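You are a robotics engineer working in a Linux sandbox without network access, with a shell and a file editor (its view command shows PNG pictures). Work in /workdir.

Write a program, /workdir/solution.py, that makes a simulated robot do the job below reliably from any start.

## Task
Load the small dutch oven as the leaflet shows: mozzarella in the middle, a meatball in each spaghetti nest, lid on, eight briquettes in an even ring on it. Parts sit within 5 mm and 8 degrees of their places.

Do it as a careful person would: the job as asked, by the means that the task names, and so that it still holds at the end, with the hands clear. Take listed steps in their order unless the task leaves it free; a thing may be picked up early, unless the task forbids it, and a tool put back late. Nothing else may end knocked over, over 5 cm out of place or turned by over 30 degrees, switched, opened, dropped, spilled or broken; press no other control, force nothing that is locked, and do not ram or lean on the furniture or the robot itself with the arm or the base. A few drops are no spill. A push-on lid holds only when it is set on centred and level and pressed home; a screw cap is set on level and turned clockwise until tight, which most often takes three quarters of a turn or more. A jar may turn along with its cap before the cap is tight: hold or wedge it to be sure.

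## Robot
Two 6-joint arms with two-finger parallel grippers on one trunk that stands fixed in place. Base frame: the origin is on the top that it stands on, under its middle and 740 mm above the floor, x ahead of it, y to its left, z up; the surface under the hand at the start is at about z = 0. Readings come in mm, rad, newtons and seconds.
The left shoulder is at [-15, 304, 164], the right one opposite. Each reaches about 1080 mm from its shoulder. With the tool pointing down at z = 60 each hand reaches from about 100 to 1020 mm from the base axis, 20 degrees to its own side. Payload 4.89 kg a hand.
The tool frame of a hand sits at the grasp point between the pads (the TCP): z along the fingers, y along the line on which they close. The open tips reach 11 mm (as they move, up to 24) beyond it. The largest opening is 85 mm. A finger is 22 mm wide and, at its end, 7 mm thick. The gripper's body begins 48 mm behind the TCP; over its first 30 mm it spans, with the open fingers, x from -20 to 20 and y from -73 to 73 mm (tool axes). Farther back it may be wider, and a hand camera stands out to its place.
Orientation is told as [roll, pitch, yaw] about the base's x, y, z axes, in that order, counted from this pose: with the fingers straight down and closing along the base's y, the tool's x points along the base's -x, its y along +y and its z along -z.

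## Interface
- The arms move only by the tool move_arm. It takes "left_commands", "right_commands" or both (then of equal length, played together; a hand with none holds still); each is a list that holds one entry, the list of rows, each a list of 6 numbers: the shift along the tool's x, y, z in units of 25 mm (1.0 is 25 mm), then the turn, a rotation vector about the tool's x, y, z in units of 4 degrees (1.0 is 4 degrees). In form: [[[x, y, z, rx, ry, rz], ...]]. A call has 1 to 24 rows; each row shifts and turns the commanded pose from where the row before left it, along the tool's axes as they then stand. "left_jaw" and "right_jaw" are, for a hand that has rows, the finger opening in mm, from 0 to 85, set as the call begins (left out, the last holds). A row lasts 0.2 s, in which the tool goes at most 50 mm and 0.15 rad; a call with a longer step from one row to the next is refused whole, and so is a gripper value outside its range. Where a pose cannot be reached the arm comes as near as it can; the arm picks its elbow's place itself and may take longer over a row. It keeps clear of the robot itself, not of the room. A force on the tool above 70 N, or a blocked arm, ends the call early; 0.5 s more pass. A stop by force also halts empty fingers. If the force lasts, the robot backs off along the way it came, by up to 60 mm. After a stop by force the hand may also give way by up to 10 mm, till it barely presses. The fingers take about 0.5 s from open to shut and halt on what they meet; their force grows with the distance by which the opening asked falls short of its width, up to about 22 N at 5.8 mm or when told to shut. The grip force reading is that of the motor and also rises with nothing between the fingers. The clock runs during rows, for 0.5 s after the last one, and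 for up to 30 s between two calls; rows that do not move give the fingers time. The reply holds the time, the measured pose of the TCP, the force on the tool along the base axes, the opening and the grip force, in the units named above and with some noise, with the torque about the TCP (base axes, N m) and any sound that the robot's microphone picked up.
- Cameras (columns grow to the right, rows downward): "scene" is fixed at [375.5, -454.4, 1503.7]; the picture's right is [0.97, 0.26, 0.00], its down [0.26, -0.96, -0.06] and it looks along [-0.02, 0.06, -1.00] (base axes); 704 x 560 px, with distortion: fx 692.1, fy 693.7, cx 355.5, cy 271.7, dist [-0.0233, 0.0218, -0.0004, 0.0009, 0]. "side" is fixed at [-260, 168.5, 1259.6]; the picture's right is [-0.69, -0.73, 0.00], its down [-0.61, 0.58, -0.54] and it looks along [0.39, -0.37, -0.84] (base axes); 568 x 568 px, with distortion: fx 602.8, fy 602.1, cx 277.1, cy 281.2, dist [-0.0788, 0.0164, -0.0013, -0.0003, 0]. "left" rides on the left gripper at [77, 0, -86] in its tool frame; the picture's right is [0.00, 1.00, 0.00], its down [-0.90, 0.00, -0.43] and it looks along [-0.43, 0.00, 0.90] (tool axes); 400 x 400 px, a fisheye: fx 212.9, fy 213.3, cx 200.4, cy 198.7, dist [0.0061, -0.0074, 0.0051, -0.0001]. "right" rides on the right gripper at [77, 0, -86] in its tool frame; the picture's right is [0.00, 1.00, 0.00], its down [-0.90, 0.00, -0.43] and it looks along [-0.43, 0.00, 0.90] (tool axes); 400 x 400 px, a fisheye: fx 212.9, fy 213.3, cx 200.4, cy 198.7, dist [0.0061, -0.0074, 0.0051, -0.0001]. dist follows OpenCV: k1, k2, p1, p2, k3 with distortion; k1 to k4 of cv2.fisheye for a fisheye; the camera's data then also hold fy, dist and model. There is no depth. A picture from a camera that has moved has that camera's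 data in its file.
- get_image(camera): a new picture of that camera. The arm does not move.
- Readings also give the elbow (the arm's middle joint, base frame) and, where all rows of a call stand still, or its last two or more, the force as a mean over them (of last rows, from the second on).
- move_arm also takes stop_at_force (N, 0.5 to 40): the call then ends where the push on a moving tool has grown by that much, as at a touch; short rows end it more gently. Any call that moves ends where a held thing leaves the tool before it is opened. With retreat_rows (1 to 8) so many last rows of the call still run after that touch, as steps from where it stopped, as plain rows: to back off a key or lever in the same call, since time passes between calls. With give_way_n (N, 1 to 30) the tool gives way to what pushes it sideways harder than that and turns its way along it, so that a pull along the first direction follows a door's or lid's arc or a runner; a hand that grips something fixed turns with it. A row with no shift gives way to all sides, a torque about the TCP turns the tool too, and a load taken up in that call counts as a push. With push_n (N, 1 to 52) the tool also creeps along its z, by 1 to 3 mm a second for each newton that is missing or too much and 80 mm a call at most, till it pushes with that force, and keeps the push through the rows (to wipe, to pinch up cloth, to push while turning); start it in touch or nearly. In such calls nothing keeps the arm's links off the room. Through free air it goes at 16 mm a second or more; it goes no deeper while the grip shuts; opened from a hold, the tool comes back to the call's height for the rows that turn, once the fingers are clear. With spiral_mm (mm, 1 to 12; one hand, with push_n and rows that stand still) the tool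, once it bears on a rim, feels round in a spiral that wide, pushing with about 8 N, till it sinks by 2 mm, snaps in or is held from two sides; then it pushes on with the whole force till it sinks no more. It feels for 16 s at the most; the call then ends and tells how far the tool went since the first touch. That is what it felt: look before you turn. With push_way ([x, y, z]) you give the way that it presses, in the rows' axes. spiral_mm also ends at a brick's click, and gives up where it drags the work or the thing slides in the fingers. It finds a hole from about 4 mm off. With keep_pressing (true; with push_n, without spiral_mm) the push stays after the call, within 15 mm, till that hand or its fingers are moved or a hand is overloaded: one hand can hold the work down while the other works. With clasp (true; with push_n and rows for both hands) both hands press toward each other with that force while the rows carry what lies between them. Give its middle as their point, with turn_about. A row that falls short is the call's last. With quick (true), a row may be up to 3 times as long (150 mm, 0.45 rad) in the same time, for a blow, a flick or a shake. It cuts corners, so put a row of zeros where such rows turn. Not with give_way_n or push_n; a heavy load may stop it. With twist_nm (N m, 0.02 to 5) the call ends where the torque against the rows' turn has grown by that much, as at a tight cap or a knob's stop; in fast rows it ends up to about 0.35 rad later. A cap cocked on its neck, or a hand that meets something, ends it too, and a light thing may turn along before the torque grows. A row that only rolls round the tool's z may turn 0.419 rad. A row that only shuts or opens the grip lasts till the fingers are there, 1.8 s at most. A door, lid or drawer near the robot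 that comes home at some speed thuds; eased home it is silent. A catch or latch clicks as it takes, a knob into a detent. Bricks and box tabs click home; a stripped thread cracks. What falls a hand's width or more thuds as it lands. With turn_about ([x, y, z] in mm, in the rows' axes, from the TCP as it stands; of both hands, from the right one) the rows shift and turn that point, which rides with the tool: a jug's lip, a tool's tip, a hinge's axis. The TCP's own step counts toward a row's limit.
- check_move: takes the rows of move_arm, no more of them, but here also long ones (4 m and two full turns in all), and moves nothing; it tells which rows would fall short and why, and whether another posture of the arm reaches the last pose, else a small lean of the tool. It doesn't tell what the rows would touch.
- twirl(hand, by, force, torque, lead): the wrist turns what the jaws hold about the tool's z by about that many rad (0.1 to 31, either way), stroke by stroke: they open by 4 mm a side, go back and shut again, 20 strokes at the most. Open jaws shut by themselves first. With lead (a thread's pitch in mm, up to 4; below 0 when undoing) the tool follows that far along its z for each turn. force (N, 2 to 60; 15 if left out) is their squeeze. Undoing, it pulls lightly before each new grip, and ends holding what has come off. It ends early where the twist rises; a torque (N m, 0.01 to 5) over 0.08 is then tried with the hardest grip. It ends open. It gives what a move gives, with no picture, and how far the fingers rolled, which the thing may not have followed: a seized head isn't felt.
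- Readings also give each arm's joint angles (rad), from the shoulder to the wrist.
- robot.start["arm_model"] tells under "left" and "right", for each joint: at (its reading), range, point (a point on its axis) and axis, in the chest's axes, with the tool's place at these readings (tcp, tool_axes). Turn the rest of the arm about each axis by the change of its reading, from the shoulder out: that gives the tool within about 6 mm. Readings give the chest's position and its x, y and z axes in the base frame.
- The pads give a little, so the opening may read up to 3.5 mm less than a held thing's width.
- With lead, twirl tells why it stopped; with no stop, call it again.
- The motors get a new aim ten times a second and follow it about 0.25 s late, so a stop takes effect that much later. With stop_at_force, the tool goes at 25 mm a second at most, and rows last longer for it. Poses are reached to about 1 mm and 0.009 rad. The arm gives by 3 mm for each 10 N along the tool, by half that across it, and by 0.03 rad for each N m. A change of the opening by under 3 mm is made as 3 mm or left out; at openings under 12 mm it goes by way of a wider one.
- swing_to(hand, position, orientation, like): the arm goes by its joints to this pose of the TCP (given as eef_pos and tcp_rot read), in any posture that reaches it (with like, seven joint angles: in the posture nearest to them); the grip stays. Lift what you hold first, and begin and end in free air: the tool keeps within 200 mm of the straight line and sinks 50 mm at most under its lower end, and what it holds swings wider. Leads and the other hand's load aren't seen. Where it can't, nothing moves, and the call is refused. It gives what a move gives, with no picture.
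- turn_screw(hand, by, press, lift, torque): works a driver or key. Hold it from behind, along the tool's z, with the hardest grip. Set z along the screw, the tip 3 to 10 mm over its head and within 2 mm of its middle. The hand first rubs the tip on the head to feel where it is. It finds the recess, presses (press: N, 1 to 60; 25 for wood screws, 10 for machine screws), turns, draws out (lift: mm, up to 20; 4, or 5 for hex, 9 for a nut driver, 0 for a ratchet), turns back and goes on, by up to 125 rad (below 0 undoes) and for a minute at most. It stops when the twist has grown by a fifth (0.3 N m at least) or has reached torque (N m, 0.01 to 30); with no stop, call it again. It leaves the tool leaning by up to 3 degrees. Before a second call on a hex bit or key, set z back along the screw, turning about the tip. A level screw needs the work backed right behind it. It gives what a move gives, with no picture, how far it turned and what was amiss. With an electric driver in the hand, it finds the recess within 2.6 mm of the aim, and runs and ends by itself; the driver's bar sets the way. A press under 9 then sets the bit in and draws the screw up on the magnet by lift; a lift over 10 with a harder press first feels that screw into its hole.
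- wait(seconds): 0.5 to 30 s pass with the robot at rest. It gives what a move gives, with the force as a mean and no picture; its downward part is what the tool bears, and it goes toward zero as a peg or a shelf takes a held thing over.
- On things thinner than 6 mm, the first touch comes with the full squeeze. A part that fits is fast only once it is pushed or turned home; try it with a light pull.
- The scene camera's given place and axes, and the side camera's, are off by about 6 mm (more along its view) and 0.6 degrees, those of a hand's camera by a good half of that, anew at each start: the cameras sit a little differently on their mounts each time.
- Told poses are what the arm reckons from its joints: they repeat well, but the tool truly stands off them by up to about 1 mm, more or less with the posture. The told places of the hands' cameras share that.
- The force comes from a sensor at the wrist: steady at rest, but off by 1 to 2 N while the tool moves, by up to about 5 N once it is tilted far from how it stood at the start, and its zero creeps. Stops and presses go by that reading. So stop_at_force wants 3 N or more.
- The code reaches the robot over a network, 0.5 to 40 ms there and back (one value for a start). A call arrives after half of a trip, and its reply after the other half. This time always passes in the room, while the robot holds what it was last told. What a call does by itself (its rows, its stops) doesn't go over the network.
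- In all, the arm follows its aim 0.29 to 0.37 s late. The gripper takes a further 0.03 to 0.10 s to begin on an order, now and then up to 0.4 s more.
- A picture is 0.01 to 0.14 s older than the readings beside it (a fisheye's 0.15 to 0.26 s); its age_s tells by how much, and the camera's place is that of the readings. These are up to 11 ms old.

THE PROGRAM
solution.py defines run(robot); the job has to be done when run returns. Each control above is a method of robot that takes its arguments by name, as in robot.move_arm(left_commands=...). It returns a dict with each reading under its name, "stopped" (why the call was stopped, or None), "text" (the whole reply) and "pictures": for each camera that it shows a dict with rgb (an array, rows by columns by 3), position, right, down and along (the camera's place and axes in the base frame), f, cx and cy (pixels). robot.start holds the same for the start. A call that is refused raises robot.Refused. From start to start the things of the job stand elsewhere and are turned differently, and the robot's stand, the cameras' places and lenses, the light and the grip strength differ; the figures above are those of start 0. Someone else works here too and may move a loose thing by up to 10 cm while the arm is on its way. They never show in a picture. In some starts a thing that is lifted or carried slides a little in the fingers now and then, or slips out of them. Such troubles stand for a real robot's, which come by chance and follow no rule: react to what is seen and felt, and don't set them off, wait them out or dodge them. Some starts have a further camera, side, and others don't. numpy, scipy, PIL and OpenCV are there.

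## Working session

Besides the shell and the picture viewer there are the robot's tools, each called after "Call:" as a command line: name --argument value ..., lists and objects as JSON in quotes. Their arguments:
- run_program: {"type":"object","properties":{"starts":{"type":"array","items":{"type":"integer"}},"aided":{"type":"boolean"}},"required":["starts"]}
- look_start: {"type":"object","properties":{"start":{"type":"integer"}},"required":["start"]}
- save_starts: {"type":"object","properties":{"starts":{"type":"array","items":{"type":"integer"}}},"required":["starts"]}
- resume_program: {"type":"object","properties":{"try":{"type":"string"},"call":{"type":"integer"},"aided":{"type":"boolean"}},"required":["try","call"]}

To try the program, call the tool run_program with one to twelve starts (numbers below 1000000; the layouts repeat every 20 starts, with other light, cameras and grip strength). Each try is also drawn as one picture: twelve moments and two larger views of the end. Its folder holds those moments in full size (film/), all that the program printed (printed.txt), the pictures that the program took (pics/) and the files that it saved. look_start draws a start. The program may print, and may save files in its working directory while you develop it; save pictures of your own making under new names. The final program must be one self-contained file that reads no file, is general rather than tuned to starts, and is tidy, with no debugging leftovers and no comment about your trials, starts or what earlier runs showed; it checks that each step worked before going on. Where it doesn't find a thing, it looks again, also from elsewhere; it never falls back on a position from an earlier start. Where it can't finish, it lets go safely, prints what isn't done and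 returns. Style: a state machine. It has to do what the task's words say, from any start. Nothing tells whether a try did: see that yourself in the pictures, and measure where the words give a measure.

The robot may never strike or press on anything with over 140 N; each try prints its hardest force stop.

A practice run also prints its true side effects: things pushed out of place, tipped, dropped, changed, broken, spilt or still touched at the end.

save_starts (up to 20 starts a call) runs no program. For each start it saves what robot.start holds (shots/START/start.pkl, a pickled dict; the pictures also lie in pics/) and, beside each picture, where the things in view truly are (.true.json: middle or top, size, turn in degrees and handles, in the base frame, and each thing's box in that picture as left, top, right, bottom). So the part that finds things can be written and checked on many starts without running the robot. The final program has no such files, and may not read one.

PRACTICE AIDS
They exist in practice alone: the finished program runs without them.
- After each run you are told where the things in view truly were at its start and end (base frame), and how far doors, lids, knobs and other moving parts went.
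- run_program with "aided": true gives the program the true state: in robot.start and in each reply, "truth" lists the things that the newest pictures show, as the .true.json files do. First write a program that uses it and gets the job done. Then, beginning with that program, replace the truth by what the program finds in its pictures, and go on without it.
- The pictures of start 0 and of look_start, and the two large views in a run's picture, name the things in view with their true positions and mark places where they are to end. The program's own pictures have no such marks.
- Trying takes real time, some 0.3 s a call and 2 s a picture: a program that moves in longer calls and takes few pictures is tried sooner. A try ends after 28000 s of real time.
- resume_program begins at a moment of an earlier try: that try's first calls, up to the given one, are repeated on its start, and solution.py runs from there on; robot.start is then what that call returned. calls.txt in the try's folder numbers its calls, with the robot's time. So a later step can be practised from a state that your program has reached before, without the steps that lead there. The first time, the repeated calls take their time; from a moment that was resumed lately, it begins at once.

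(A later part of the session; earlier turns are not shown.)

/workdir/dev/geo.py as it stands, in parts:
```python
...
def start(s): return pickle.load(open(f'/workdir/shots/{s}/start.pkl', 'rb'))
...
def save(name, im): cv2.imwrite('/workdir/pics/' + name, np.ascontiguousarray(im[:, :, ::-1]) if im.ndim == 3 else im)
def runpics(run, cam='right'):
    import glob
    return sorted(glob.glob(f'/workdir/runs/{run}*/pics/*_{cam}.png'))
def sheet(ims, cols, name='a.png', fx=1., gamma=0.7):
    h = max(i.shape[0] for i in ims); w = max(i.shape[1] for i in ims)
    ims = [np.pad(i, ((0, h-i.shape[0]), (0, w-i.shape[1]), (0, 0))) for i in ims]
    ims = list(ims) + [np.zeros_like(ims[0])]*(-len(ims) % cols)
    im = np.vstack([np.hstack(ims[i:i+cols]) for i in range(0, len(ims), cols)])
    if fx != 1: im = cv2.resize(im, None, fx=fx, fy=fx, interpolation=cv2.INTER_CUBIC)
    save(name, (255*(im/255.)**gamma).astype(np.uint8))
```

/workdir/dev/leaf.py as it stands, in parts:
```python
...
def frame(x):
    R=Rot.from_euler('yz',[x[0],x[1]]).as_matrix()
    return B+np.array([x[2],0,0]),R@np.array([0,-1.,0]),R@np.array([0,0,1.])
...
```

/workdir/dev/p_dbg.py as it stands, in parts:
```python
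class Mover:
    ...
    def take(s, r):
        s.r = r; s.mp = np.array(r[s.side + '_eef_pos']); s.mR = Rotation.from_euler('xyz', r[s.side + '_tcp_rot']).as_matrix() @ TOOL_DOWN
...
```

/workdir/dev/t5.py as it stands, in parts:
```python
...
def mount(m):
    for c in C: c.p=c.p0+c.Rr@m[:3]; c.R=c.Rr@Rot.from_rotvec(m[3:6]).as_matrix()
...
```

```bash
cd /workdir/dev; cat > p_head.py <<'E'
"""Loads the small dutch oven: mozzarella, nests, meatballs, lid and a ring of briquettes.

Lengths are in mm and angles in rad, in the robot's base frame. A pose is
[x, y, z, yaw, lean]: the jaws always close level, and the wrist leans towards the yaw.
"""
import math
from dataclasses import dataclass, field, replace
from enum import Enum, auto

import cv2
import numpy as np
from scipy import ndimage
from scipy.optimize import least_squares
from scipy.spatial.transform import Rotation

DEG = math.pi / 180
UP = np.array([0.0, 0.0, 1.0])
TOOL_DOWN = np.diag([-1.0, 1.0, -1.0])
CAMERA_IN_TOOL = np.array([77.0, 0.0, -86.0])

# Sizes of the kit. The lid's heights count from its underside.
RIM_RADIUS, RIM_Z, SAUCE_RADIUS, SAUCE_Z, EAR_REACH, EAR_Z = 103.8, 104.1, 87.6, 33.4, 128.0, 95.0
LID_RADIUS, LID_FACE, LID_EDGE, LID_TOP, LID_SEAT = 107.0, 12.0, 26.0, 51.0, 99.0
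BAR_LENGTH, BAR_WIDTH, BAR_MIDDLE = 50.0, 13.0, 45.0
PAGE_WIDTH, PAGE_HEIGHT, PAGE_LEAN = 420.0, 297.0, 30 * DEG
TRAY_Z, NEST_FLOOR = 4.0, 11.5

# The leaflet's plan.
NEST_RING, BRIQUETTE_RING = 52.3, 71.3


def wrap(angle, period=2 * math.pi):
    return (angle + period / 2) % period - period / 2


def heading(angle):
    """Level unit vector(s) at an angle about the base's z."""
    return np.stack([np.cos(angle), np.sin(angle), np.zeros_like(angle, float)], -1)


def length(vectors):
    return np.sqrt(np.sum(np.square(vectors), -1))


def apart(points, others):
    """Distance in plan."""
    return length(np.asarray(points)[..., :2] - np.asarray(others)[..., :2])


def at_height(point, z):
    return np.array([point[0], point[1], z], float)


def tool_axes(poses):
    """The tool's x, y and z as the columns of a matrix."""
    ahead, lean = heading(poses[..., 3]), poses[..., 4, None]
    return np.stack([UP * np.sin(lean) - ahead * np.cos(lean),
                     heading(poses[..., 3] + math.pi / 2),
                     -UP * np.cos(lean) - ahead * np.sin(lean)], -1)


def tip_reach(opening):
    """How far the finger tips reach beyond the TCP."""
    return 24.3 - 57.15 * (1 - math.sqrt(1 - ((opening / 2 - 5.7) / 57.15) ** 2))


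E
cat > p_view.py <<'E'
# ---------------------------------------------------------------- cameras

class View:
    """A picture with its camera. For a hand's camera, opening is that of the fingers."""

    def __init__(self, picture, opening=None, mount=np.zeros(6)):
        self.rgb = picture["rgb"].astype(np.float32)
        left, _, right = np.linalg.svd(np.array([picture[k] for k in ("right", "down", "along")]).T)
        self.told = np.array(picture["position"], float), left @ right
        self.focal = np.array([picture["f"], picture.get("fy", picture["f"])])
        self.middle = np.array([picture["cx"], picture["cy"]])
        self.dist = np.array(picture.get("dist", np.zeros(5)), float)
        self.fisheye = picture.get("model") == "fisheye"
        self.remount(mount)
        self.clear = np.zeros(self.rgb.shape[:2], np.uint8)
        self.clear[4:-4, 4:-4] = 1
        if opening is not None:
            self.hide_gripper(opening)

    def remount(self, mount):
        """Corrects the told place by a shift and a turn in the camera's own axes."""
        place, axes = self.told
        self.place = place + axes @ mount[:3]
        self.axes = axes @ Rotation.from_rotvec(mount[3:]).as_matrix()

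    def hide_gripper(self, opening):
        rows, columns = np.indices(self.clear.shape)
        self.clear[np.hypot(columns - self.middle[0], rows - self.middle[1]) > 222] = 0
        tilt = math.atan2(0.43, 0.90)
        turn = np.array([[0, -math.cos(tilt), -math.sin(tilt)], [1, 0, 0],
                         [0, -math.sin(tilt), math.cos(tilt)]])
        half, tip = opening / 2, tip_reach(opening)
        finger = [(14, half - 3, tip + 3), (14, half + 11, tip + 3), (14, half + 16, tip - 40),
                  (14, half - 3, tip - 40)]
        linkage = [(22, half - 3, tip - 34), (22, half + 30, tip - 38), (22, half + 55, tip - 70),
                   (22, 110, -75), (22, 3, -75)]
        body = [(40, -60, -48), (40, 60, -48), (45, 60, -90), (45, -60, -90)]
        for outline in (finger, linkage, body):
            for side in (-1, 1):
                corners = np.array([(x * way, y * side, z) for x, y, z in outline for way in (-1, 1)])
                pixels = self.lens((corners - CAMERA_IN_TOOL) @ turn)
                cv2.fillConvexPoly(self.clear, cv2.convexHull(pixels.round().astype(np.int32)), 0)

    def lens(self, points):
        """Pixels of points in the camera's axes."""
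        if self.fisheye:
            radius = length(points[..., :2]) + 1e-9
            angle = np.arctan2(radius, points[..., 2])
            bent = angle * np.polyval([*self.dist[3::-1], 1], angle ** 2)
            return points[..., :2] * (bent / radius)[..., None] * self.focal + self.middle
        k1, k2, p1, p2, k3 = self.dist
        x, y = np.moveaxis(points[..., :2] / np.maximum(points[..., 2:], 1.0), -1, 0).clip(-1.2, 1.2)
        square = x * x + y * y
        gain = np.polyval([k3, k2, k1, 1], square)
        return np.stack([x * gain + 2 * p1 * x * y + p2 * (square + 2 * x * x),
                         y * gain + 2 * p2 * x * y + p1 * (square + 2 * y * y)], -1) * self.focal + self.middle

    def project(self, points):
        return self.lens((points - self.place) @ self.axes)

    def rays(self, pixels):
        """Unit lines of sight through the pixels of a hand's camera."""
        flat = (pixels - self.middle) / self.focal
        bent = angle = length(flat) + 1e-9
        for _ in range(5):
            angle = bent / np.polyval([*self.dist[3::-1], 1], angle ** 2)
        return np.concatenate([flat * (np.sin(angle) / bent)[..., None], np.cos(angle)[..., None]], -1) @ self.axes.T

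    def sample(self, image, points):
        """The image's values at a 2D array of points, and which of these are in clear sight."""
        pixels = self.project(points).astype(np.float32)
        return (cv2.remap(image, pixels, None, cv2.INTER_CUBIC),
                cv2.remap(self.clear, pixels, None, cv2.INTER_NEAREST) > 0)

    def grey(self, blur=0.7):
        return np.log(cv2.GaussianBlur(self.rgb.mean(2), (0, 0), blur) + 8)

    def tint(self, weights, blur=0.7):
        """A difference of colour channels, independent of brightness."""
        rgb = cv2.GaussianBlur(self.rgb, (0, 0), blur)
        return rgb @ np.float32(weights) / (rgb.sum(2) + 20)


def level_grid(centre, half_x, half_y, step):
    """Points of a level patch; rows run along x and columns along y."""
    x, y = np.meshgrid(np.arange(-half_x, half_x + 1e-6, step), np.arange(-half_y, half_y + 1e-6, step),
                       indexing="ij")
    return centre + np.stack([x, y, np.zeros_like(x)], -1)


def disc_mean(values, seen, inner, outer, step):
    """Mean of the seen values in a ring round each cell, and the share of the ring that is seen."""
    span = np.arange(-math.ceil(outer / step), math.ceil(outer / step) + 1) * step
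    radius = np.hypot(*np.meshgrid(span, span))
    kernel = ((radius >= inner) & (radius <= outer)).astype(np.float32)
    total, share = (cv2.filter2D(image.astype(np.float32), -1, kernel / kernel.sum(), borderType=cv2.BORDER_CONSTANT)
                    for image in (values * seen, seen))
    return total / np.maximum(share, 0.02), share


E
cat > lib.py <<'E'
import os, sys, json, pickle, glob
for _p in ('p_head','p_view','p_kit','p_find','p_arm','p_room','p_move','p_job'):
    _f='/workdir/dev/'+_p+'.py'
    if os.path.exists(_f): exec(compile(open(_f).read(),_f,'exec'))
from geo import start, truth, save, sheet, runpics
def loadview(path, opening=None, mount=np.zeros(6)):
    d=json.load(open(path[:-4]+'.json')); d['rgb']=cv2.imread(path)[:,:,::-1].copy(); return View(d,opening,mount)
def startviews(s):
    st=start(s); return {k:View(p, 85 if k in('left','right') else None) for k,p in st['pictures'].items()}
def top(v,c,hx,hy,step): 
    im,seen=v.sample(v.rgb,level_grid(np.array(c,float),hx,hy,step)); return im.clip(0,255).astype(np.uint8)[::-1,::-1].copy()
E
python3 -c "
from lib import *
F=runpics('010')
ims=[]
for i,w in ((0,85),(17,61),(30,36),(32,13.6),(9,51),(39,41)):
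    v=loadview(F[i],w); im=v.rgb.copy(); e=cv2.morphologyEx(v.clear,cv2.MORPH_GRADIENT,np.ones((2,2)))>0; im[e]=[255,0,0]; ims.append(im.astype(np.uint8))
sheet(ims,3,fx=1.2,gamma=.6)
"
```

```text
(no output)
```

View /workdir/pics/a.png

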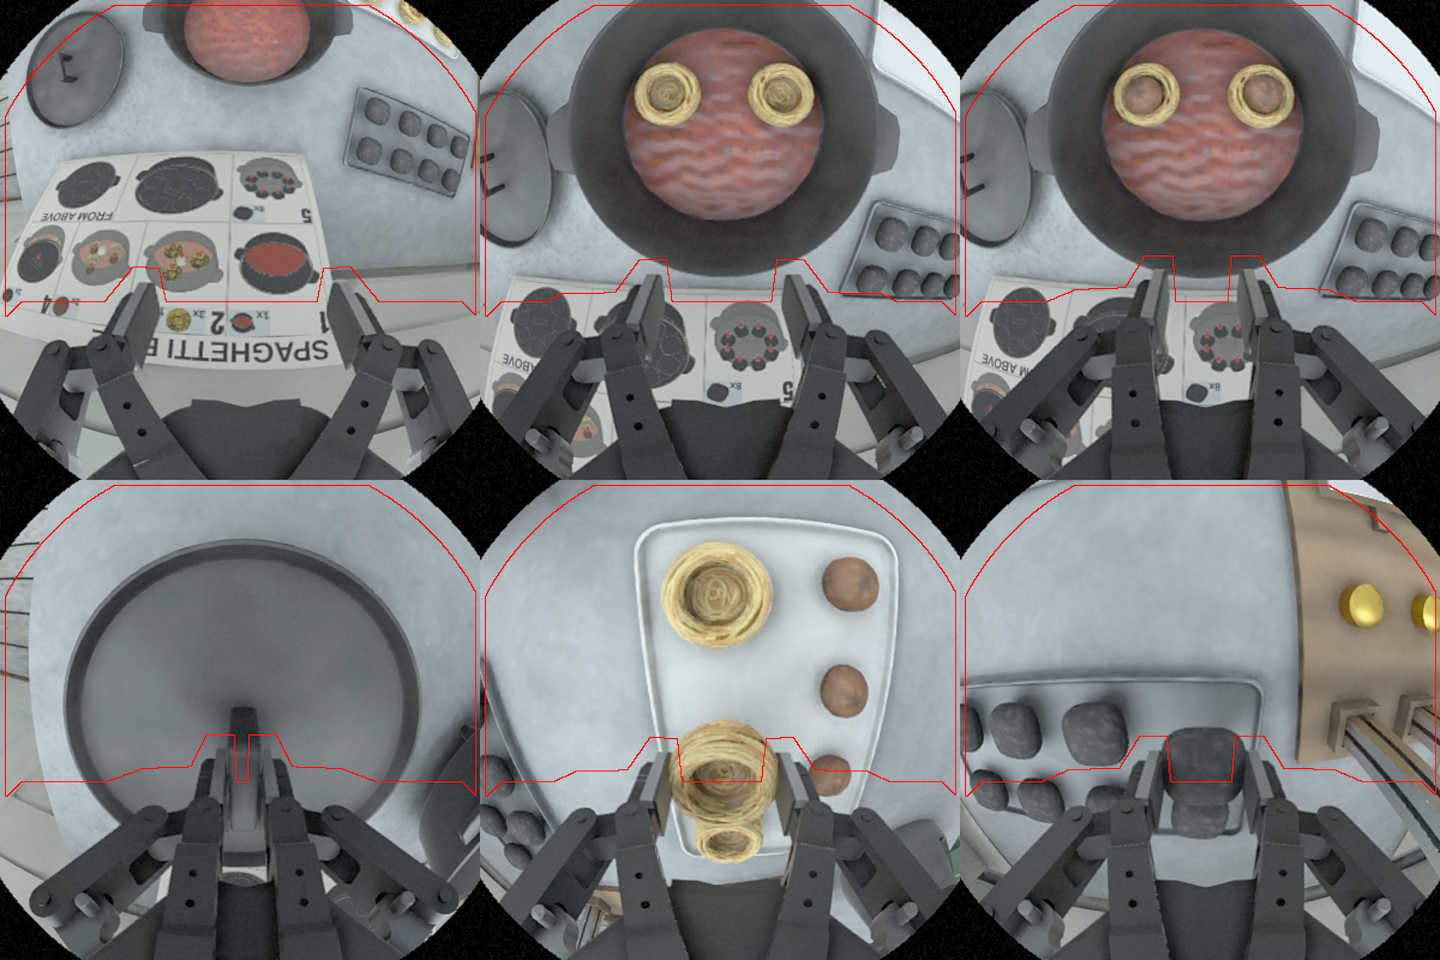

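```bash
cd /workdir/dev; python3 - <<'E'
s=open('p_view.py').read()
a=s.index('        finger = [(14'); b=s.index('            for side in (-1, 1):\n                corners')
s=s[:a]+'''        finger = [(12, half - 1.5, tip + 2), (12, half + 9, tip + 2), (12, half + 16, tip - 22),
                  (12, half + 16, tip - 45), (12, half - 1.5, tip - 45)]
        linkage = [(20, half - 1.5, tip - 43), (20, half + 28, tip - 40), (20, half + 52, tip - 66),
                   (20, 110, -85), (20, 0, -85)]
        body = [(20, 0, -64), (20, 60, -64), (20, 60, -110), (20, 0, -110)]
        for outline in (finger, linkage, body):
'''+s[b:]
s=s.replace('> 222]','> 228]')
open('p_view.py','w').write(s)
E
cat > p_find.py <<'E'
# ---------------------------------------------------------------- finding the large things

RED, YELLOW = (1, -1, 0), (0.5, 0.5, -1)
TABLE_MIDDLE, TABLE_HALF = np.array([350.0, 0.0, 0.0]), (450, 1000)


@dataclass
class Spot:
    """Where a thing stands: the middle of its underside, and its turn."""
    place: np.ndarray
    yaw: float = 0.0


def find_oven(views):
    """Rough place of the oven, from the red disc of its sauce; None if it doesn't show."""
    step = 5.0
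    grid = level_grid(at_height(TABLE_MIDDLE, SAUCE_Z), *TABLE_HALF, step)
    score = np.zeros(grid.shape[:2])
    for view in views:
        tint, seen = view.sample(view.tint(RED, 1.2), grid)
        red = tint > 0.085
        inside, share = disc_mean(red, seen, 0, SAUCE_RADIUS - 6, step)
        outside, _ = disc_mean(red, seen, SAUCE_RADIUS + 12, SAUCE_RADIUS + 40, step)
        score += np.maximum(inside * share - outside, 0) ** 2
    score = ndimage.gaussian_filter(score, 2)
    best = np.unravel_index(score.argmax(), score.shape)
    return at_height(grid[best], 0) if score[best] > 0.4 ** 2 else None


def page_axes(yaw):
    """The leaflet's directions: to its reader's left, up the page and out of its face."""
    ahead = heading(yaw)
    return (heading(yaw + math.pi / 2), ahead * math.sin(PAGE_LEAN) + UP * math.cos(PAGE_LEAN),
            UP * math.sin(PAGE_LEAN) - ahead * math.cos(PAGE_LEAN))


def find_leaflet(views, oven):
    """The leaflet behind the oven, from the blank margin of its page; None if it doesn't show."""
    along = np.linspace(-0.48, 0.48, 30) * PAGE_WIDTH
    upward = np.linspace(0.03, 0.7, 15) * PAGE_HEIGHT
    border = np.array([(u, 0, 0, 1) for u in along]
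                      + [(way * PAGE_WIDTH / 2, v, -way, 0) for v in upward for way in (-1, 1)])
    images = [view.tint(YELLOW, 1.0) for view in views]

    def best(middle, half, step, yaws):
        places = level_grid(middle, *half, step).reshape(-1, 1, 3)
        found = []
        for yaw in yaws:
            axes = np.array(page_axes(yaw)[:2])
            score, weight = 0, 30
            for view, image in zip(views, images):
                (inner, seen), (outer, also) = (
                    view.sample(image, places + (border[:, :2] + way * step * border[:, 2:]) @ axes) for way in (1, -1))
                score = score + (np.tanh((inner - outer) / 0.02) * (seen & also)).sum(1)
                weight = weight + (seen & also).sum(1)
            found.append(((score / weight).max(), yaw, places[(score / weight).argmax(), 0]))
        return max(found, key=lambda entry: entry[0])

    _, yaw, place = best(oven + [180, 0, 0], (110, 350), 10, np.arange(-16, 17, 4) * DEG)
    score, yaw, place = best(place, (12, 20), 4, yaw + np.arange(-3, 4) * DEG)
    find_leaflet.score = score
    return Spot(place, yaw) if score > 0.25 else None


E
cat > t8.py <<'E'
from lib import *
import time
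F=runpics('010'); ims=[]
for i,w in ((0,85),(17,61),(30,36),(32,13.6),(9,51),(39,41)):
    v=loadview(F[i],w); im=v.rgb.copy(); e=cv2.morphologyEx(v.clear,cv2.MORPH_GRADIENT,np.ones((2,2)))>0; im[e]=[255,0,0]; ims.append(im.astype(np.uint8)[160:])
sheet(ims,3,fx=1.2,gamma=.6)
OY={0:-400,1:-250,2:-500,3:-400,4:-100,5:0,6:-500,7:-300,8:-500,9:-250,10:0,11:-350,12:-500,13:-100,14:-500,15:0,16:-200,17:-500,18:-100,19:-100}
ims=[]
for s in range(20):
    V=startviews(s); o=np.array([274 if s==9 else 324,OY[s],0.]); t=time.time()
    r=[find_oven(list(V.values())),find_oven([V[k] for k in V if k!='side'])]
    L=find_leaflet([V['right'],V['scene']],o); sc=find_leaflet.score;  L2=find_leaflet([V['right']],o)
    print(s,[None if q is None else (q-o)[:2] for q in r],[None if l is None else ((l.place-o)[:2],round(l.yaw/DEG)) for l in (L,L2)],round(sc,2),round(find_leaflet.score,2),round(time.time()-t,1))
    v=V['right']; im=v.rgb.astype(np.uint8).copy()
    if L:
        a,b,_=page_axes(L.yaw); q=[(u,0) for u in np.linspace(-210,210,12)]+[(210,h) for h in np.linspace(0,297,8)]+[(u,297) for u in np.linspace(210,-210,12)]+[(-210,h) for h in np.linspace(297,0,8)]
        cv2.polylines(im,[v.project(L.place+np.array(q)@np.array([a,b])).round().astype(np.int32)],True,(255,0,0))
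    ims.append(im[:320])
sheet(ims,5,'b.png',fx=.8)
E
python3 t8.py
```

```text
0 [array([1., 5.]), array([1., 5.])] [(array([ 170., -176.]), -1), (array([ 164., -190.]), -1)] 0.48 0.46 0.6
1 [array([6., 5.]), array([11.,  5.])] [(array([ 170., -216.]), 5), (array([ 170., -230.]), 5)] 0.27 0.42 0.5
2 [array([6., 5.]), array([6., 0.])] [(array([ 162., -146.]), -3), (array([ 164., -144.]), -4)] 0.42 0.45 0.5
3 [array([-4.,  0.]), array([-4.,  0.])] [(array([ 146., -110.]), 4), (array([ 150., -114.]), 6)] 0.43 0.44 0.5
4 [array([ 1., 10.]), array([1., 5.])] [(array([ 176., -174.]), -3), (array([ 176., -174.]), -3)] 0.47 0.44 0.5
5 [array([-4.,  0.]), array([-4.,  0.])] [None, (array([136., -84.]), 1)] 0.23 0.45 0.5
6 [array([-4.,  5.]), array([-4.,  5.])] [(array([144., -86.]), 7), (array([146., -86.]), 7)] 0.41 0.45 0.5
7 [array([-4.,  0.]), array([-4.,  0.])] [(array([ 174., -108.]), 2), (array([ 174., -104.]), 1)] 0.54 0.46 0.5
8 [array([-4.,  0.]), array([-4.,  0.])] [(array([ 138., -108.]), 2), (array([ 150., -112.]), 2)] 0.32 0.37 0.5
9 [array([  1., -10.]), array([  1., -10.])] [(array([ 180., -118.]), -1), (array([ 180., -120.]), -1)] 0.39 0.45 0.5
10 [array([-4.,  0.]), array([-4.,  0.])] [(array([ 180., -180.]), 2), (array([ 180., -176.]), 2)] 0.31 0.45 0.5
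11 [array([ 1., -5.]), array([-4., -5.])] [(array([ 174., -204.]), 0), (array([ 176., -184.]), 0)] 0.34 0.5 0.5
12 [array([6., 0.]), array([ 6., -5.])] [(array([ 186., -154.]), -1), (array([ 184., -160.]), 0)] 0.3 0.44 0.5
13 [array([-4.,  0.]), array([-4.,  0.])] [(array([ 184., -116.]), -2), (array([ 186., -120.]), -1)] 0.36 0.48 0.5
14 [array([ 1., -5.]), array([ 1., -5.])] [(array([ 120., -122.]), 3), (array([ 122., -124.]), 3)] 0.38 0.33 0.5
15 [array([6., 0.]), array([6., 0.])] [(array([ 140., -146.]), 2), (array([ 140., -148.]), 2)] 0.3 0.42 0.5
16 [array([-4., -5.]), array([-4., -5.])] [(array([ 160., -148.]), 1), (array([ 164., -154.]), 2)] 0.43 0.44 0.5
17 [array([ 1., 10.]), array([1., 5.])] [(array([186., -74.]), 2), (array([184., -96.]), 2)] 0.29 0.46 0.5
18 [array([11., -5.]), array([11., -5.])] [(array([ 176., -124.]), -3), (array([ 176., -120.]), -3)] 0.5 0.41 0.5
19 [array([6., 5.]), array([6., 5.])] [(array([ 186., -102.]), 0), (array([ 194., -114.]), 1)] 0.35 0.44 0.5
```

View /workdir/pics/b.png

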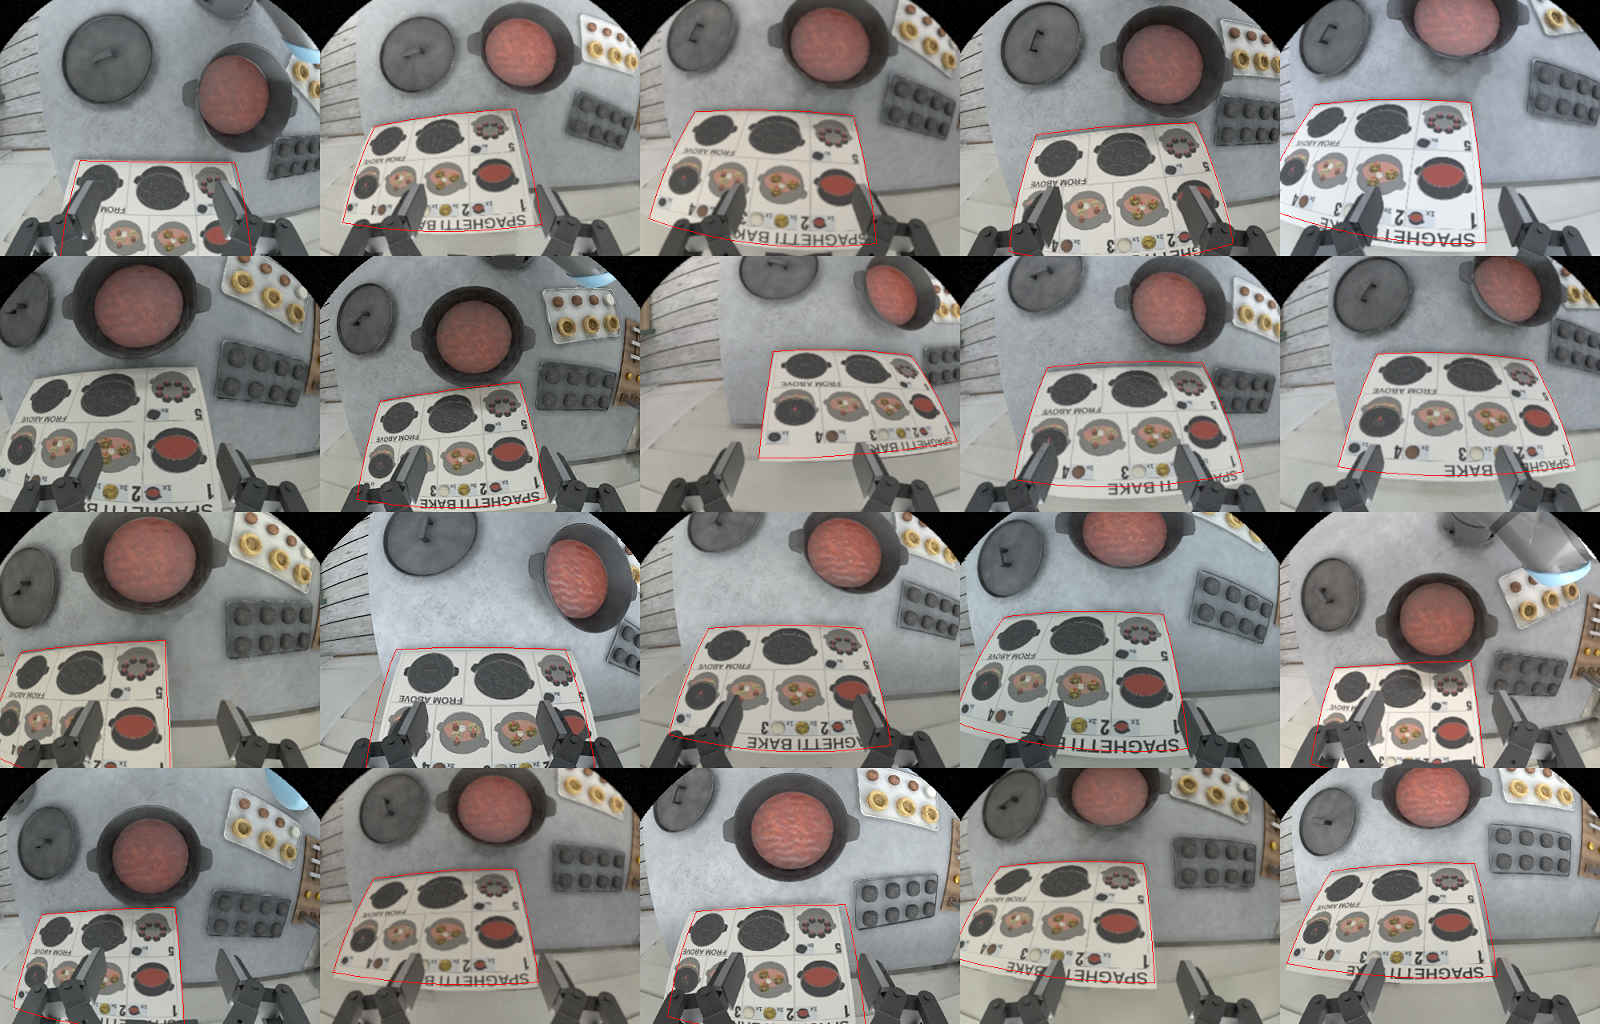

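View /workdir/pics/a.png

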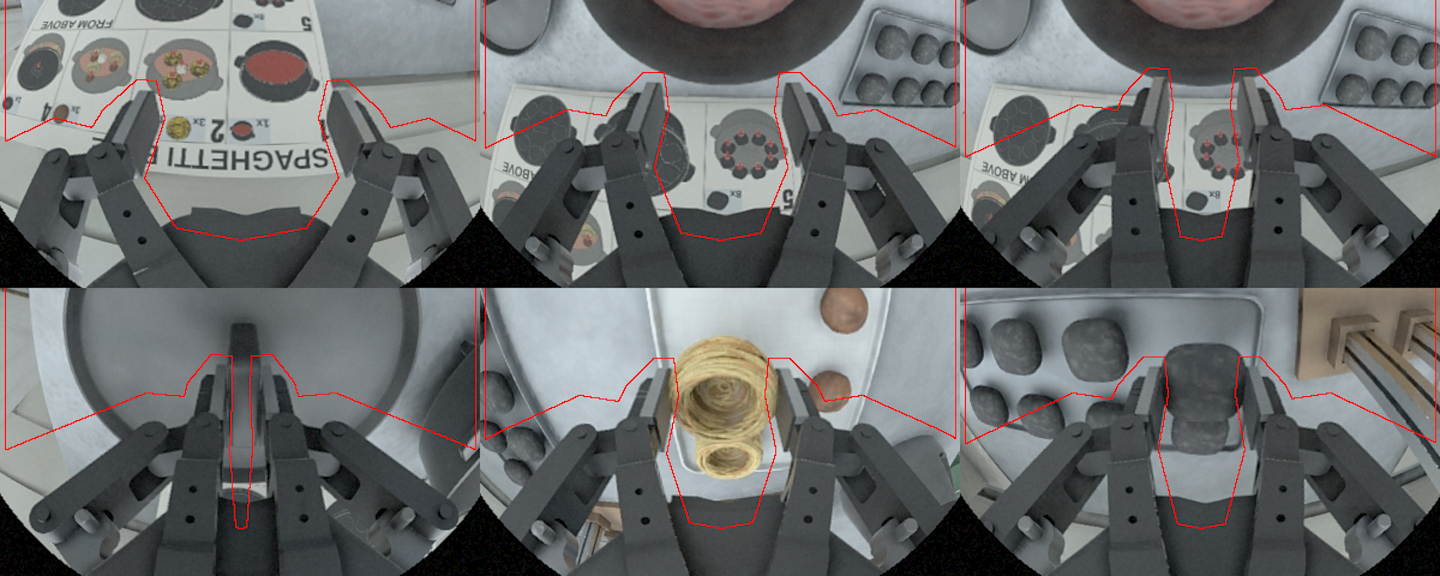

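```bash
cd /workdir/dev; python3 - <<'E'
s=open('p_view.py').read()
s=s.replace("body = [(20, 0, -64), (20, 60, -64),","body = [(20, 0, -52), (20, 60, -52),")
s=s.replace("return np.log(cv2.GaussianBlur(self.rgb.mean(2), (0, 0), blur) + 8)","return cv2.GaussianBlur(self.rgb.mean(2), (0, 0), blur)")
s+='''def trace(view, image, points, outward, reach):
    """How far out from each point the image rises most steeply, how steeply, and if that is in sight."""
    step = max(0.25, reach / 24)
    offsets = np.arange(-reach, reach + 1e-6, step)
    values, seen = view.sample(image, points[:, None] + outward[:, None] * offsets[:, None])
    slope = ndimage.gaussian_filter1d(values, 2, axis=1, order=1, mode="nearest") / step
    best, rows = slope[:, 1:-1].argmax(1) + 1, np.arange(len(points))
    before, peak, after = (slope[rows, best + shift] for shift in (-1, 0, 1))
    fine = (before - after) / np.minimum(2 * (before - 2 * peak + after), -1e-9)
    return offsets[best] + step * fine.clip(-1, 1), peak, seen.all(1)


'''
open('p_view.py','w').write(s)
s=open('p_find.py').read()
s+='''AROUND = heading(np.arange(0, 360, 3) * DEG)


def ring_pixels(view, centre, radius, reach, axes=np.eye(3), sauce=False):
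    """Pixels on the edge of a dark rim or of the sauce, leaving out what walls hide."""
    outward = AROUND @ axes.T
    image, least = (-view.tint(RED), 0.008) if sauce else (view.grey(), 1.5)
    offset, slope, seen = trace(view, image, centre + radius * outward, outward, reach)
    good = seen & (slope > least) & (outward @ (view.place - centre) < (100 if sauce else radius - 15))
    return view.project(centre + (radius + offset[:, None]) * outward)[good]


def ring_miss(view, pixels, centre, radius, normal=UP):
    """How far outside a circle the pixels' lines of sight pass."""
    rays = view.rays(pixels)
    hits = view.place + rays * ((centre - view.place) @ normal / (rays @ normal))[:, None]
    return length(hits - centre) - radius


def fit_oven(views, rough, calibrate=False):
    """The oven's centre and, if asked, the mount of the views' camera; None if its rim doesn't fit."""
    rings = [(RIM_RADIUS, RIM_Z, False)] + [(SAUCE_RADIUS, SAUCE_Z, True)] * calibrate
    leeway = np.array([3, 3, 3, 0.5 * DEG, 0.5 * DEG, 0.5 * DEG])
    fit = np.r_[rough[:2], np.zeros(6 * calibrate)]

    def misses(trial):
        if calibrate:
            for view in views:
                view.remount(trial[2:] * leeway)
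        return np.concatenate([ring_miss(view, pixels, at_height(trial, z), radius)
                               for view, pixels, radius, z in edges] + [trial[2:]])

    for reach in (16, 6, 3):
        edges = [(view, ring_pixels(view, at_height(fit, z), radius, reach, sauce=sauce), radius, z)
                 for view in views for radius, z, sauce in rings]
        if sum(len(edge[1]) for edge in edges) < 25 * len(views):
            return None
        fit = least_squares(misses, fit, loss="soft_l1", f_scale=0.4).x
    if np.sum(abs(misses(fit)) < (1 if calibrate else 1.5)) < 30 * len(edges):
        return None
    return at_height(fit, 0), fit[2:] * leeway if calibrate else None


def find_ears(views, centre):
    """The oven's turn: the direction, away from the robot, that is square to its ears."""
    angles = np.arange(0, 360, 0.5) * DEG
    points = at_height(centre, EAR_Z) + heading(angles) * np.linspace(EAR_REACH - 14, EAR_REACH - 7, 5)[:, None, None]
    outside = at_height(centre, EAR_Z) + heading(angles) * np.linspace(EAR_REACH + 4, EAR_REACH + 9, 3)[:, None, None]
    flank, tip, half_width = 0, 0, 24
    for view in views:
        grey = np.log(view.grey() + 8)
        (ear, seen), (beyond, also) = view.sample(grey, points), view.sample(grey, outside)
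        ear, seen = ear.mean(0), seen.all(0)
        rise = np.tanh(ndimage.gaussian_filter1d(ear, 1.5, order=1, mode="wrap") / 0.1) * ndimage.minimum_filter1d(seen, 7)
        flank = flank + ndimage.gaussian_filter1d(np.roll(rise, -half_width) - np.roll(rise, half_width), 2, mode="wrap")
        tip = tip + ndimage.uniform_filter1d(np.tanh((beyond.mean(0) - ear) / 0.3) * seen * also.all(0), 30, mode="wrap")
    score = (flank + tip).reshape(2, -1).sum(0)
    find_ears.dbg = flank, tip
    near = score.argmax() + np.arange(-10, 11)
    weights = np.maximum(flank.reshape(2, -1).sum(0).take(near, mode="wrap"), 0) ** 2 + 1e-9
    return wrap(np.average(near, weights=weights) * 0.5 * DEG - math.pi / 2, math.pi)


'''
open('p_find.py','w').write(s)
E
cat > t9.py <<'E'
from lib import *
import time
F=runpics('005'); V=[loadview(f,85) for f in F]
np.set_printoptions(precision=2,suppress=True,linewidth=150)
for idx in ([1,2,3,4,5,6,7,8,9,10,21],[1,2,6],[1,2,3,5],[1,2],[1,7,4]):
    vs=[V[i] for i in idx]
    for v in vs: v.remount(np.zeros(6))
    t=time.time(); c,m=fit_oven(vs,np.array([330,-108.,0]),True); print(idx,c,m[:3],m[3:]/DEG,round(find_ears(vs,c)/DEG,2),round(time.time()-t,2))
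    if len(idx)>8: M=m
for v in V: v.remount(M)
for i in (1,2,3,4,5,6,7,8,9,10,21):
    c,_=fit_oven([V[i]],np.array([330,-108.,0])); print(i,c,round(find_ears([V[i]],c)/DEG,2))
c=np.array([324,-100,0.])
G=[loadview(f,36,M) for f in runpics('010')[1:]]
for i in (16,29,30): print(fit_oven([G[i]],c))
find_ears([V[1]],c); print(find_ears.dbg[0][160:200],find_ears.dbg[1][160:200:2])
sheet([top(V[i],[324,-100,95],140,140,.6) for i in (1,2,3)]+[top(G[i],[324,-100,95],140,140,.6) for i in (16,29,30)],3)
E
python3 t9.py
```

```text
[1, 2, 3, 4, 5, 6, 7, 8, 9, 10, 21] [ 324.46 -100.03    0.  ] [-1.58 -0.38  1.81] [ 0.04  0.14 -0.04] -0.05 0.57
[1, 2, 6] [ 324.08 -100.12    0.  ] [-2.32 -0.59  1.7 ] [ 0.02  0.42 -0.33] 0.3 0.17
[1, 2, 3, 5] [ 324.33 -100.11    0.  ] [ 0.76 -0.39  1.76] [ 0.04 -0.35 -0.19] 0.05 0.22
[1, 2] [ 324.18 -100.26    0.  ] [0.38 3.51 3.92] [ 0.99 -0.35 -0.08] -0.13 0.11
[1, 7, 4] [ 324.24 -100.22    0.  ] [-3.63 -0.9   1.74] [-0.01  0.6  -0.17] 0.07 0.18
1 [324.04 -99.86   0.  ] 0.0
2 [ 324.06 -100.19    0.  ] 0.02
3 [323.84 -99.88   0.  ] -0.24
4 [324.5  -99.85   0.  ] -0.53
5 [324.06 -99.84   0.  ] -0.02
6 [324.14 -99.64   0.  ] -0.1
7 [ 324.2  -100.05    0.  ] -0.17
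8 [ 324.02 -101.28    0.  ] -0.12Traceback (most recent call last):
  File "/workdir/dev/t9.py", line 12, in <module>
    c,_=fit_oven([V[i]],np.array([330,-108.,0])); print(i,c,round(find_ears([V[i]],c)/DEG,2))
    ^^^
TypeError: cannot unpack non-iterable NoneType object
```

View /workdir/pics/a.png

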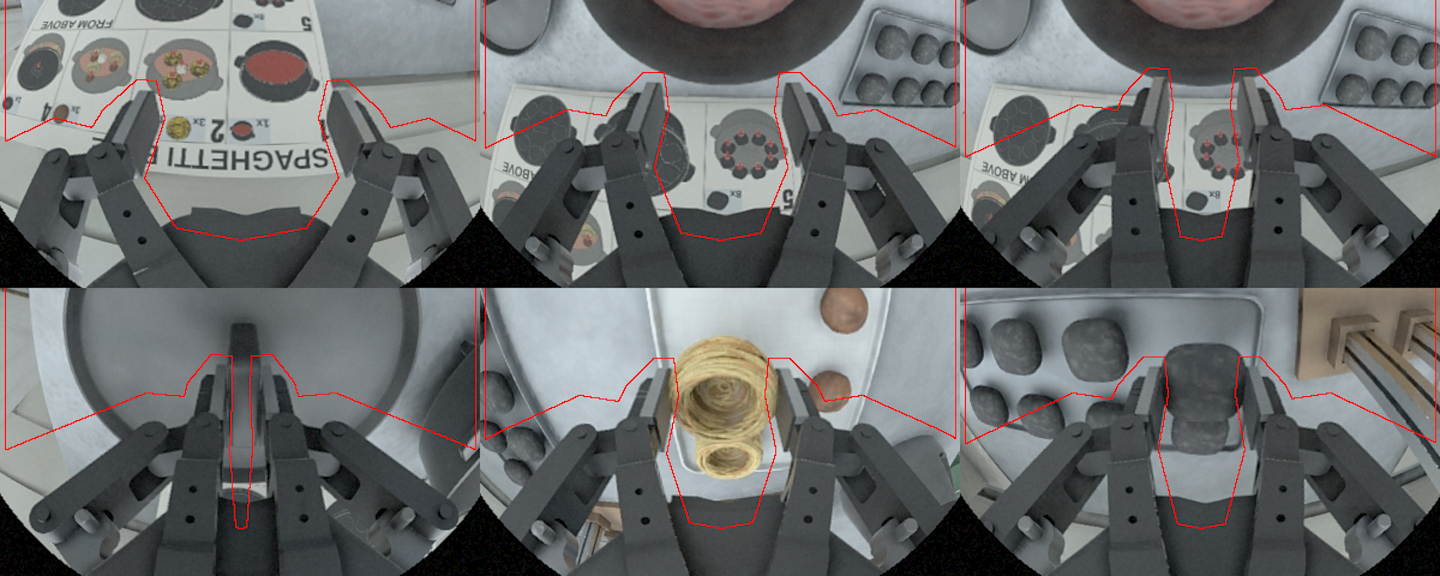

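```bash
cd /workdir/dev; cat > t10.py <<'E'
from lib import *
F=runpics('005'); V=[loadview(f,85) for f in F]
vs=[V[i] for i in [1,2,3,4,5,6,7,8,9,10,21]]; c,M=fit_oven(vs,np.array([330,-108.,0]),True); np.save('M13.npy',M)
for v in V: v.remount(M)
# photo-consistency of height for patches
def zscan(idx,centre,hx,hy,zs):
    out=[]
    for z in zs:
        P=[]
        for i in idx:
            g=V[i].grey(0.6); g=g-cv2.GaussianBlur(g,(0,0),3)
            a,seen=V[i].sample(g,level_grid(np.array([*centre,z],float),hx,hy,.5))
            if seen.all(): a=a-a.mean(); P.append(a.ravel()/np.linalg.norm(a))
        P=np.array(P); C=P@P.T; out.append((C.sum()-len(P))/(len(P)*(len(P)-1)+1e-9))
    return zs[int(np.argmax(out))],round(max(out),2),len(P)
zs=np.arange(0,30,.5)
for y in (120,160,200,240): print('food near rim',y,zscan([12,13,14,15],(133+(y-120)*.19,y),10,10,zs),'far',zscan([11,12,13,14,15],(252+(y-120)*.19,y),8,8,zs))
for y in (140,200,260): print('briq rim',y,zscan([17,18,19,20],(405+(y-120)*.15,y),10,10,zs),zscan([16,17,18,19,20],(540+(y-120)*.15,y),10,10,zs))
# lid ring
from scipy.optimize import least_squares
x=np.array([347,-392,26,107.])
for reach in (8,4,3):
    E=[(V[i],ring_pixels(V[i],x[:3],x[3],reach)) for i in (22,23,24,25,26)]
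    r=least_squares(lambda x:np.concatenate([ring_miss(v,p,x[:3],x[3]) for v,p in E]),x,loss='soft_l1',f_scale=.4); x=r.x
print('lid',x.round(2),np.median(abs(r.fun)))
sheet([top(V[i],[347,-392,12],120,120,.5) for i in (23,24,25,26)]+[top(V[i],[347,-392,51],120,120,.5) for i in (23,25)],3,gamma=.5)
E
python3 t10.py
```

```text
food near rim 120 (np.float64(20.0), np.float32(0.66), 3) far (np.float64(11.0), np.float32(0.84), 4)
food near rim 160 (np.float64(20.5), np.float32(0.87), 3) far (np.float64(12.0), np.float32(0.81), 4)
food near rim 200 (np.float64(17.5), np.float32(0.5), 4) far (np.float64(10.5), np.float32(0.87), 5)
food near rim 240 (np.float64(21.5), np.float32(0.83), 4) far (np.float64(10.5), np.float32(0.82), 4)
briq rim 140 (np.float64(13.5), np.float32(0.8), 4) (np.float64(10.5), np.float32(0.87), 3)
briq rim 200 (np.float64(13.5), np.float32(0.81), 4) (np.float64(10.5), np.float32(0.82), 4)
briq rim 260 (np.float64(15.0), np.float32(0.77), 4) (np.float64(9.5), np.float32(0.82), 3)
lid [ 345.45 -391.86   22.8   104.27] 0.5729728439650117
```

View /workdir/pics/a.png

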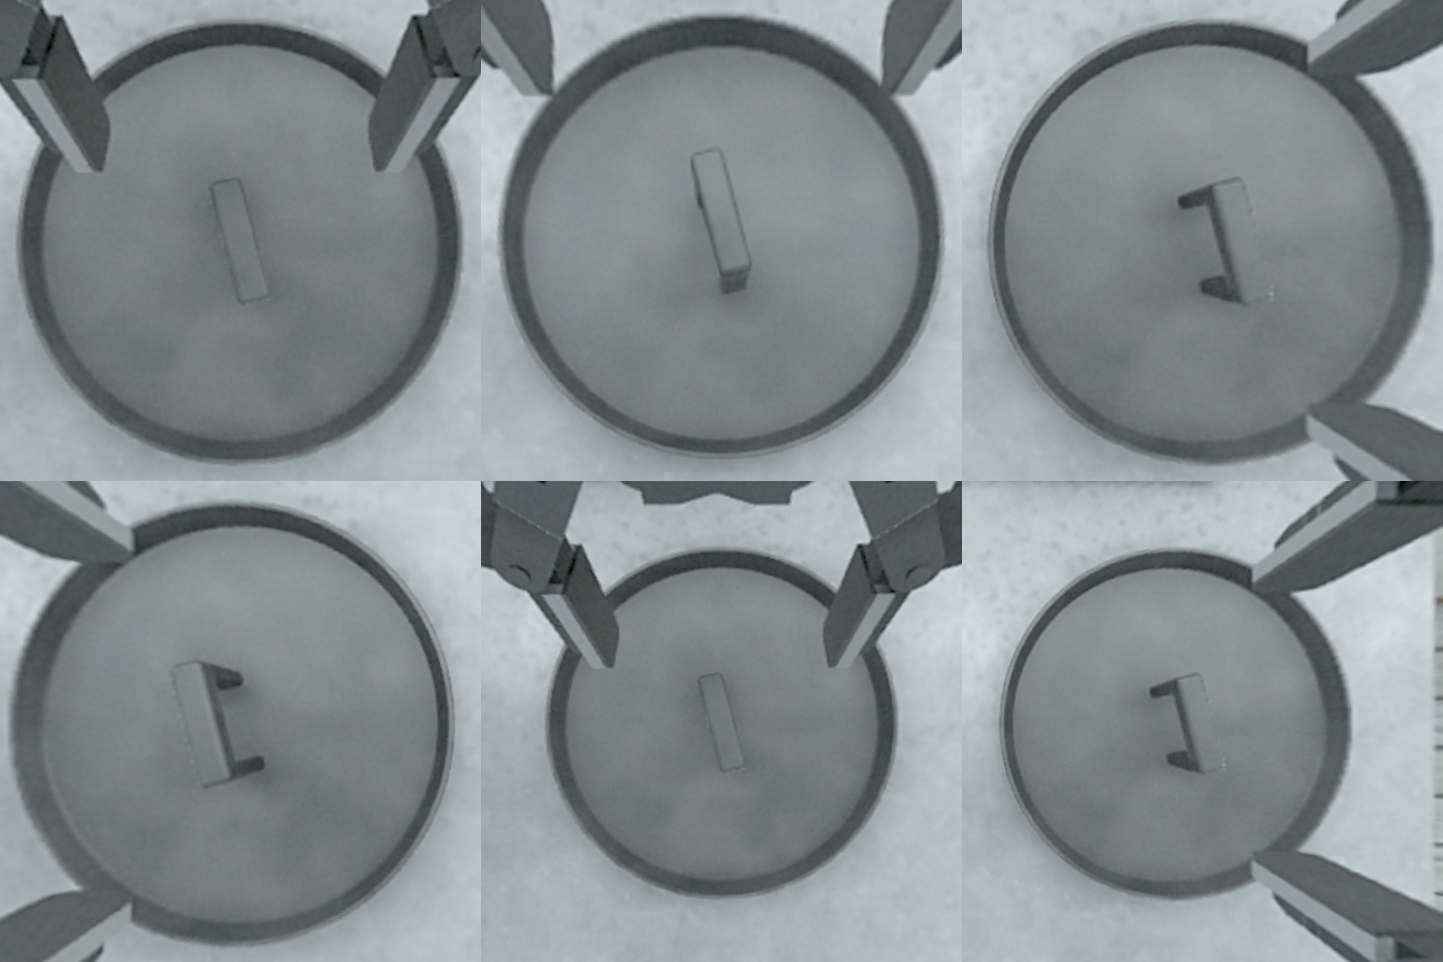

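```bash
cd /workdir/dev; cat > t10.py <<'E'
from lib import *
np.set_printoptions(precision=1,suppress=True,linewidth=200)
M=np.load('M13.npy'); F=runpics('005'); V=[loadview(f,85,M) for f in F]
def px(v,c,r,reach,sign,lim):
    off,sl,seen=trace(v,sign*v.grey(.6),c+r*AROUND,AROUND,reach); good=seen&(sl>1)&(AROUND@(v.place-c)<lim)
    return v.project(c+(r+off[:,None])*AROUND)[good]
for name,x,sign,lim in (('face',[347,-392,12,99.],-1,50),('outer',[347,-392,26,105.],1,30),('outer',[347,-392,26,105.],1,100)):
    x=np.array(x)
    for reach in (5,3,2):
        E=[(V[i],px(V[i],x[:3],x[3],reach,sign,lim)) for i in (22,23,24,25,26)]
        r=least_squares(lambda x:np.concatenate([ring_miss(v,p,x[:3],x[3]) for v,p in E]),x,loss='soft_l1',f_scale=.3); x=r.x
    print(name,x.round(2),np.median(abs(r.fun)),[round(np.median(ring_miss(v,p,x[:3],x[3])),2) for v,p in E])
ims=[]
for i in (22,23,24,25,26):
    v=V[i]; rr=np.arange(88,120,.25); P=np.array([346,-392,26.])+heading(np.arange(0,360,.3)*DEG)[None]*rr[:,None,None]
    ims.append(v.sample(v.rgb,P)[0].clip(0,255).astype(np.uint8))
sheet(ims,1,gamma=.6)
E
python3 t10.py
```

```text
face [ 345.3 -392.    11.2   99.2] 0.28346055331319775 [np.float64(0.07), np.float64(0.09), np.float64(-0.33), np.float64(0.26), np.float64(0.06)]
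outer [ 345.4 -391.9   22.4  104.6] 0.3731119453067322 [np.float64(-0.01), np.float64(-0.04), np.float64(0.06), np.float64(-0.02), np.float64(-0.04)]
outer [ 345.2 -391.9   22.8  104.4] 0.5072118485436334 [np.float64(0.08), np.float64(-0.04), np.float64(0.43), np.float64(-0.19), np.float64(-0.13)]
```

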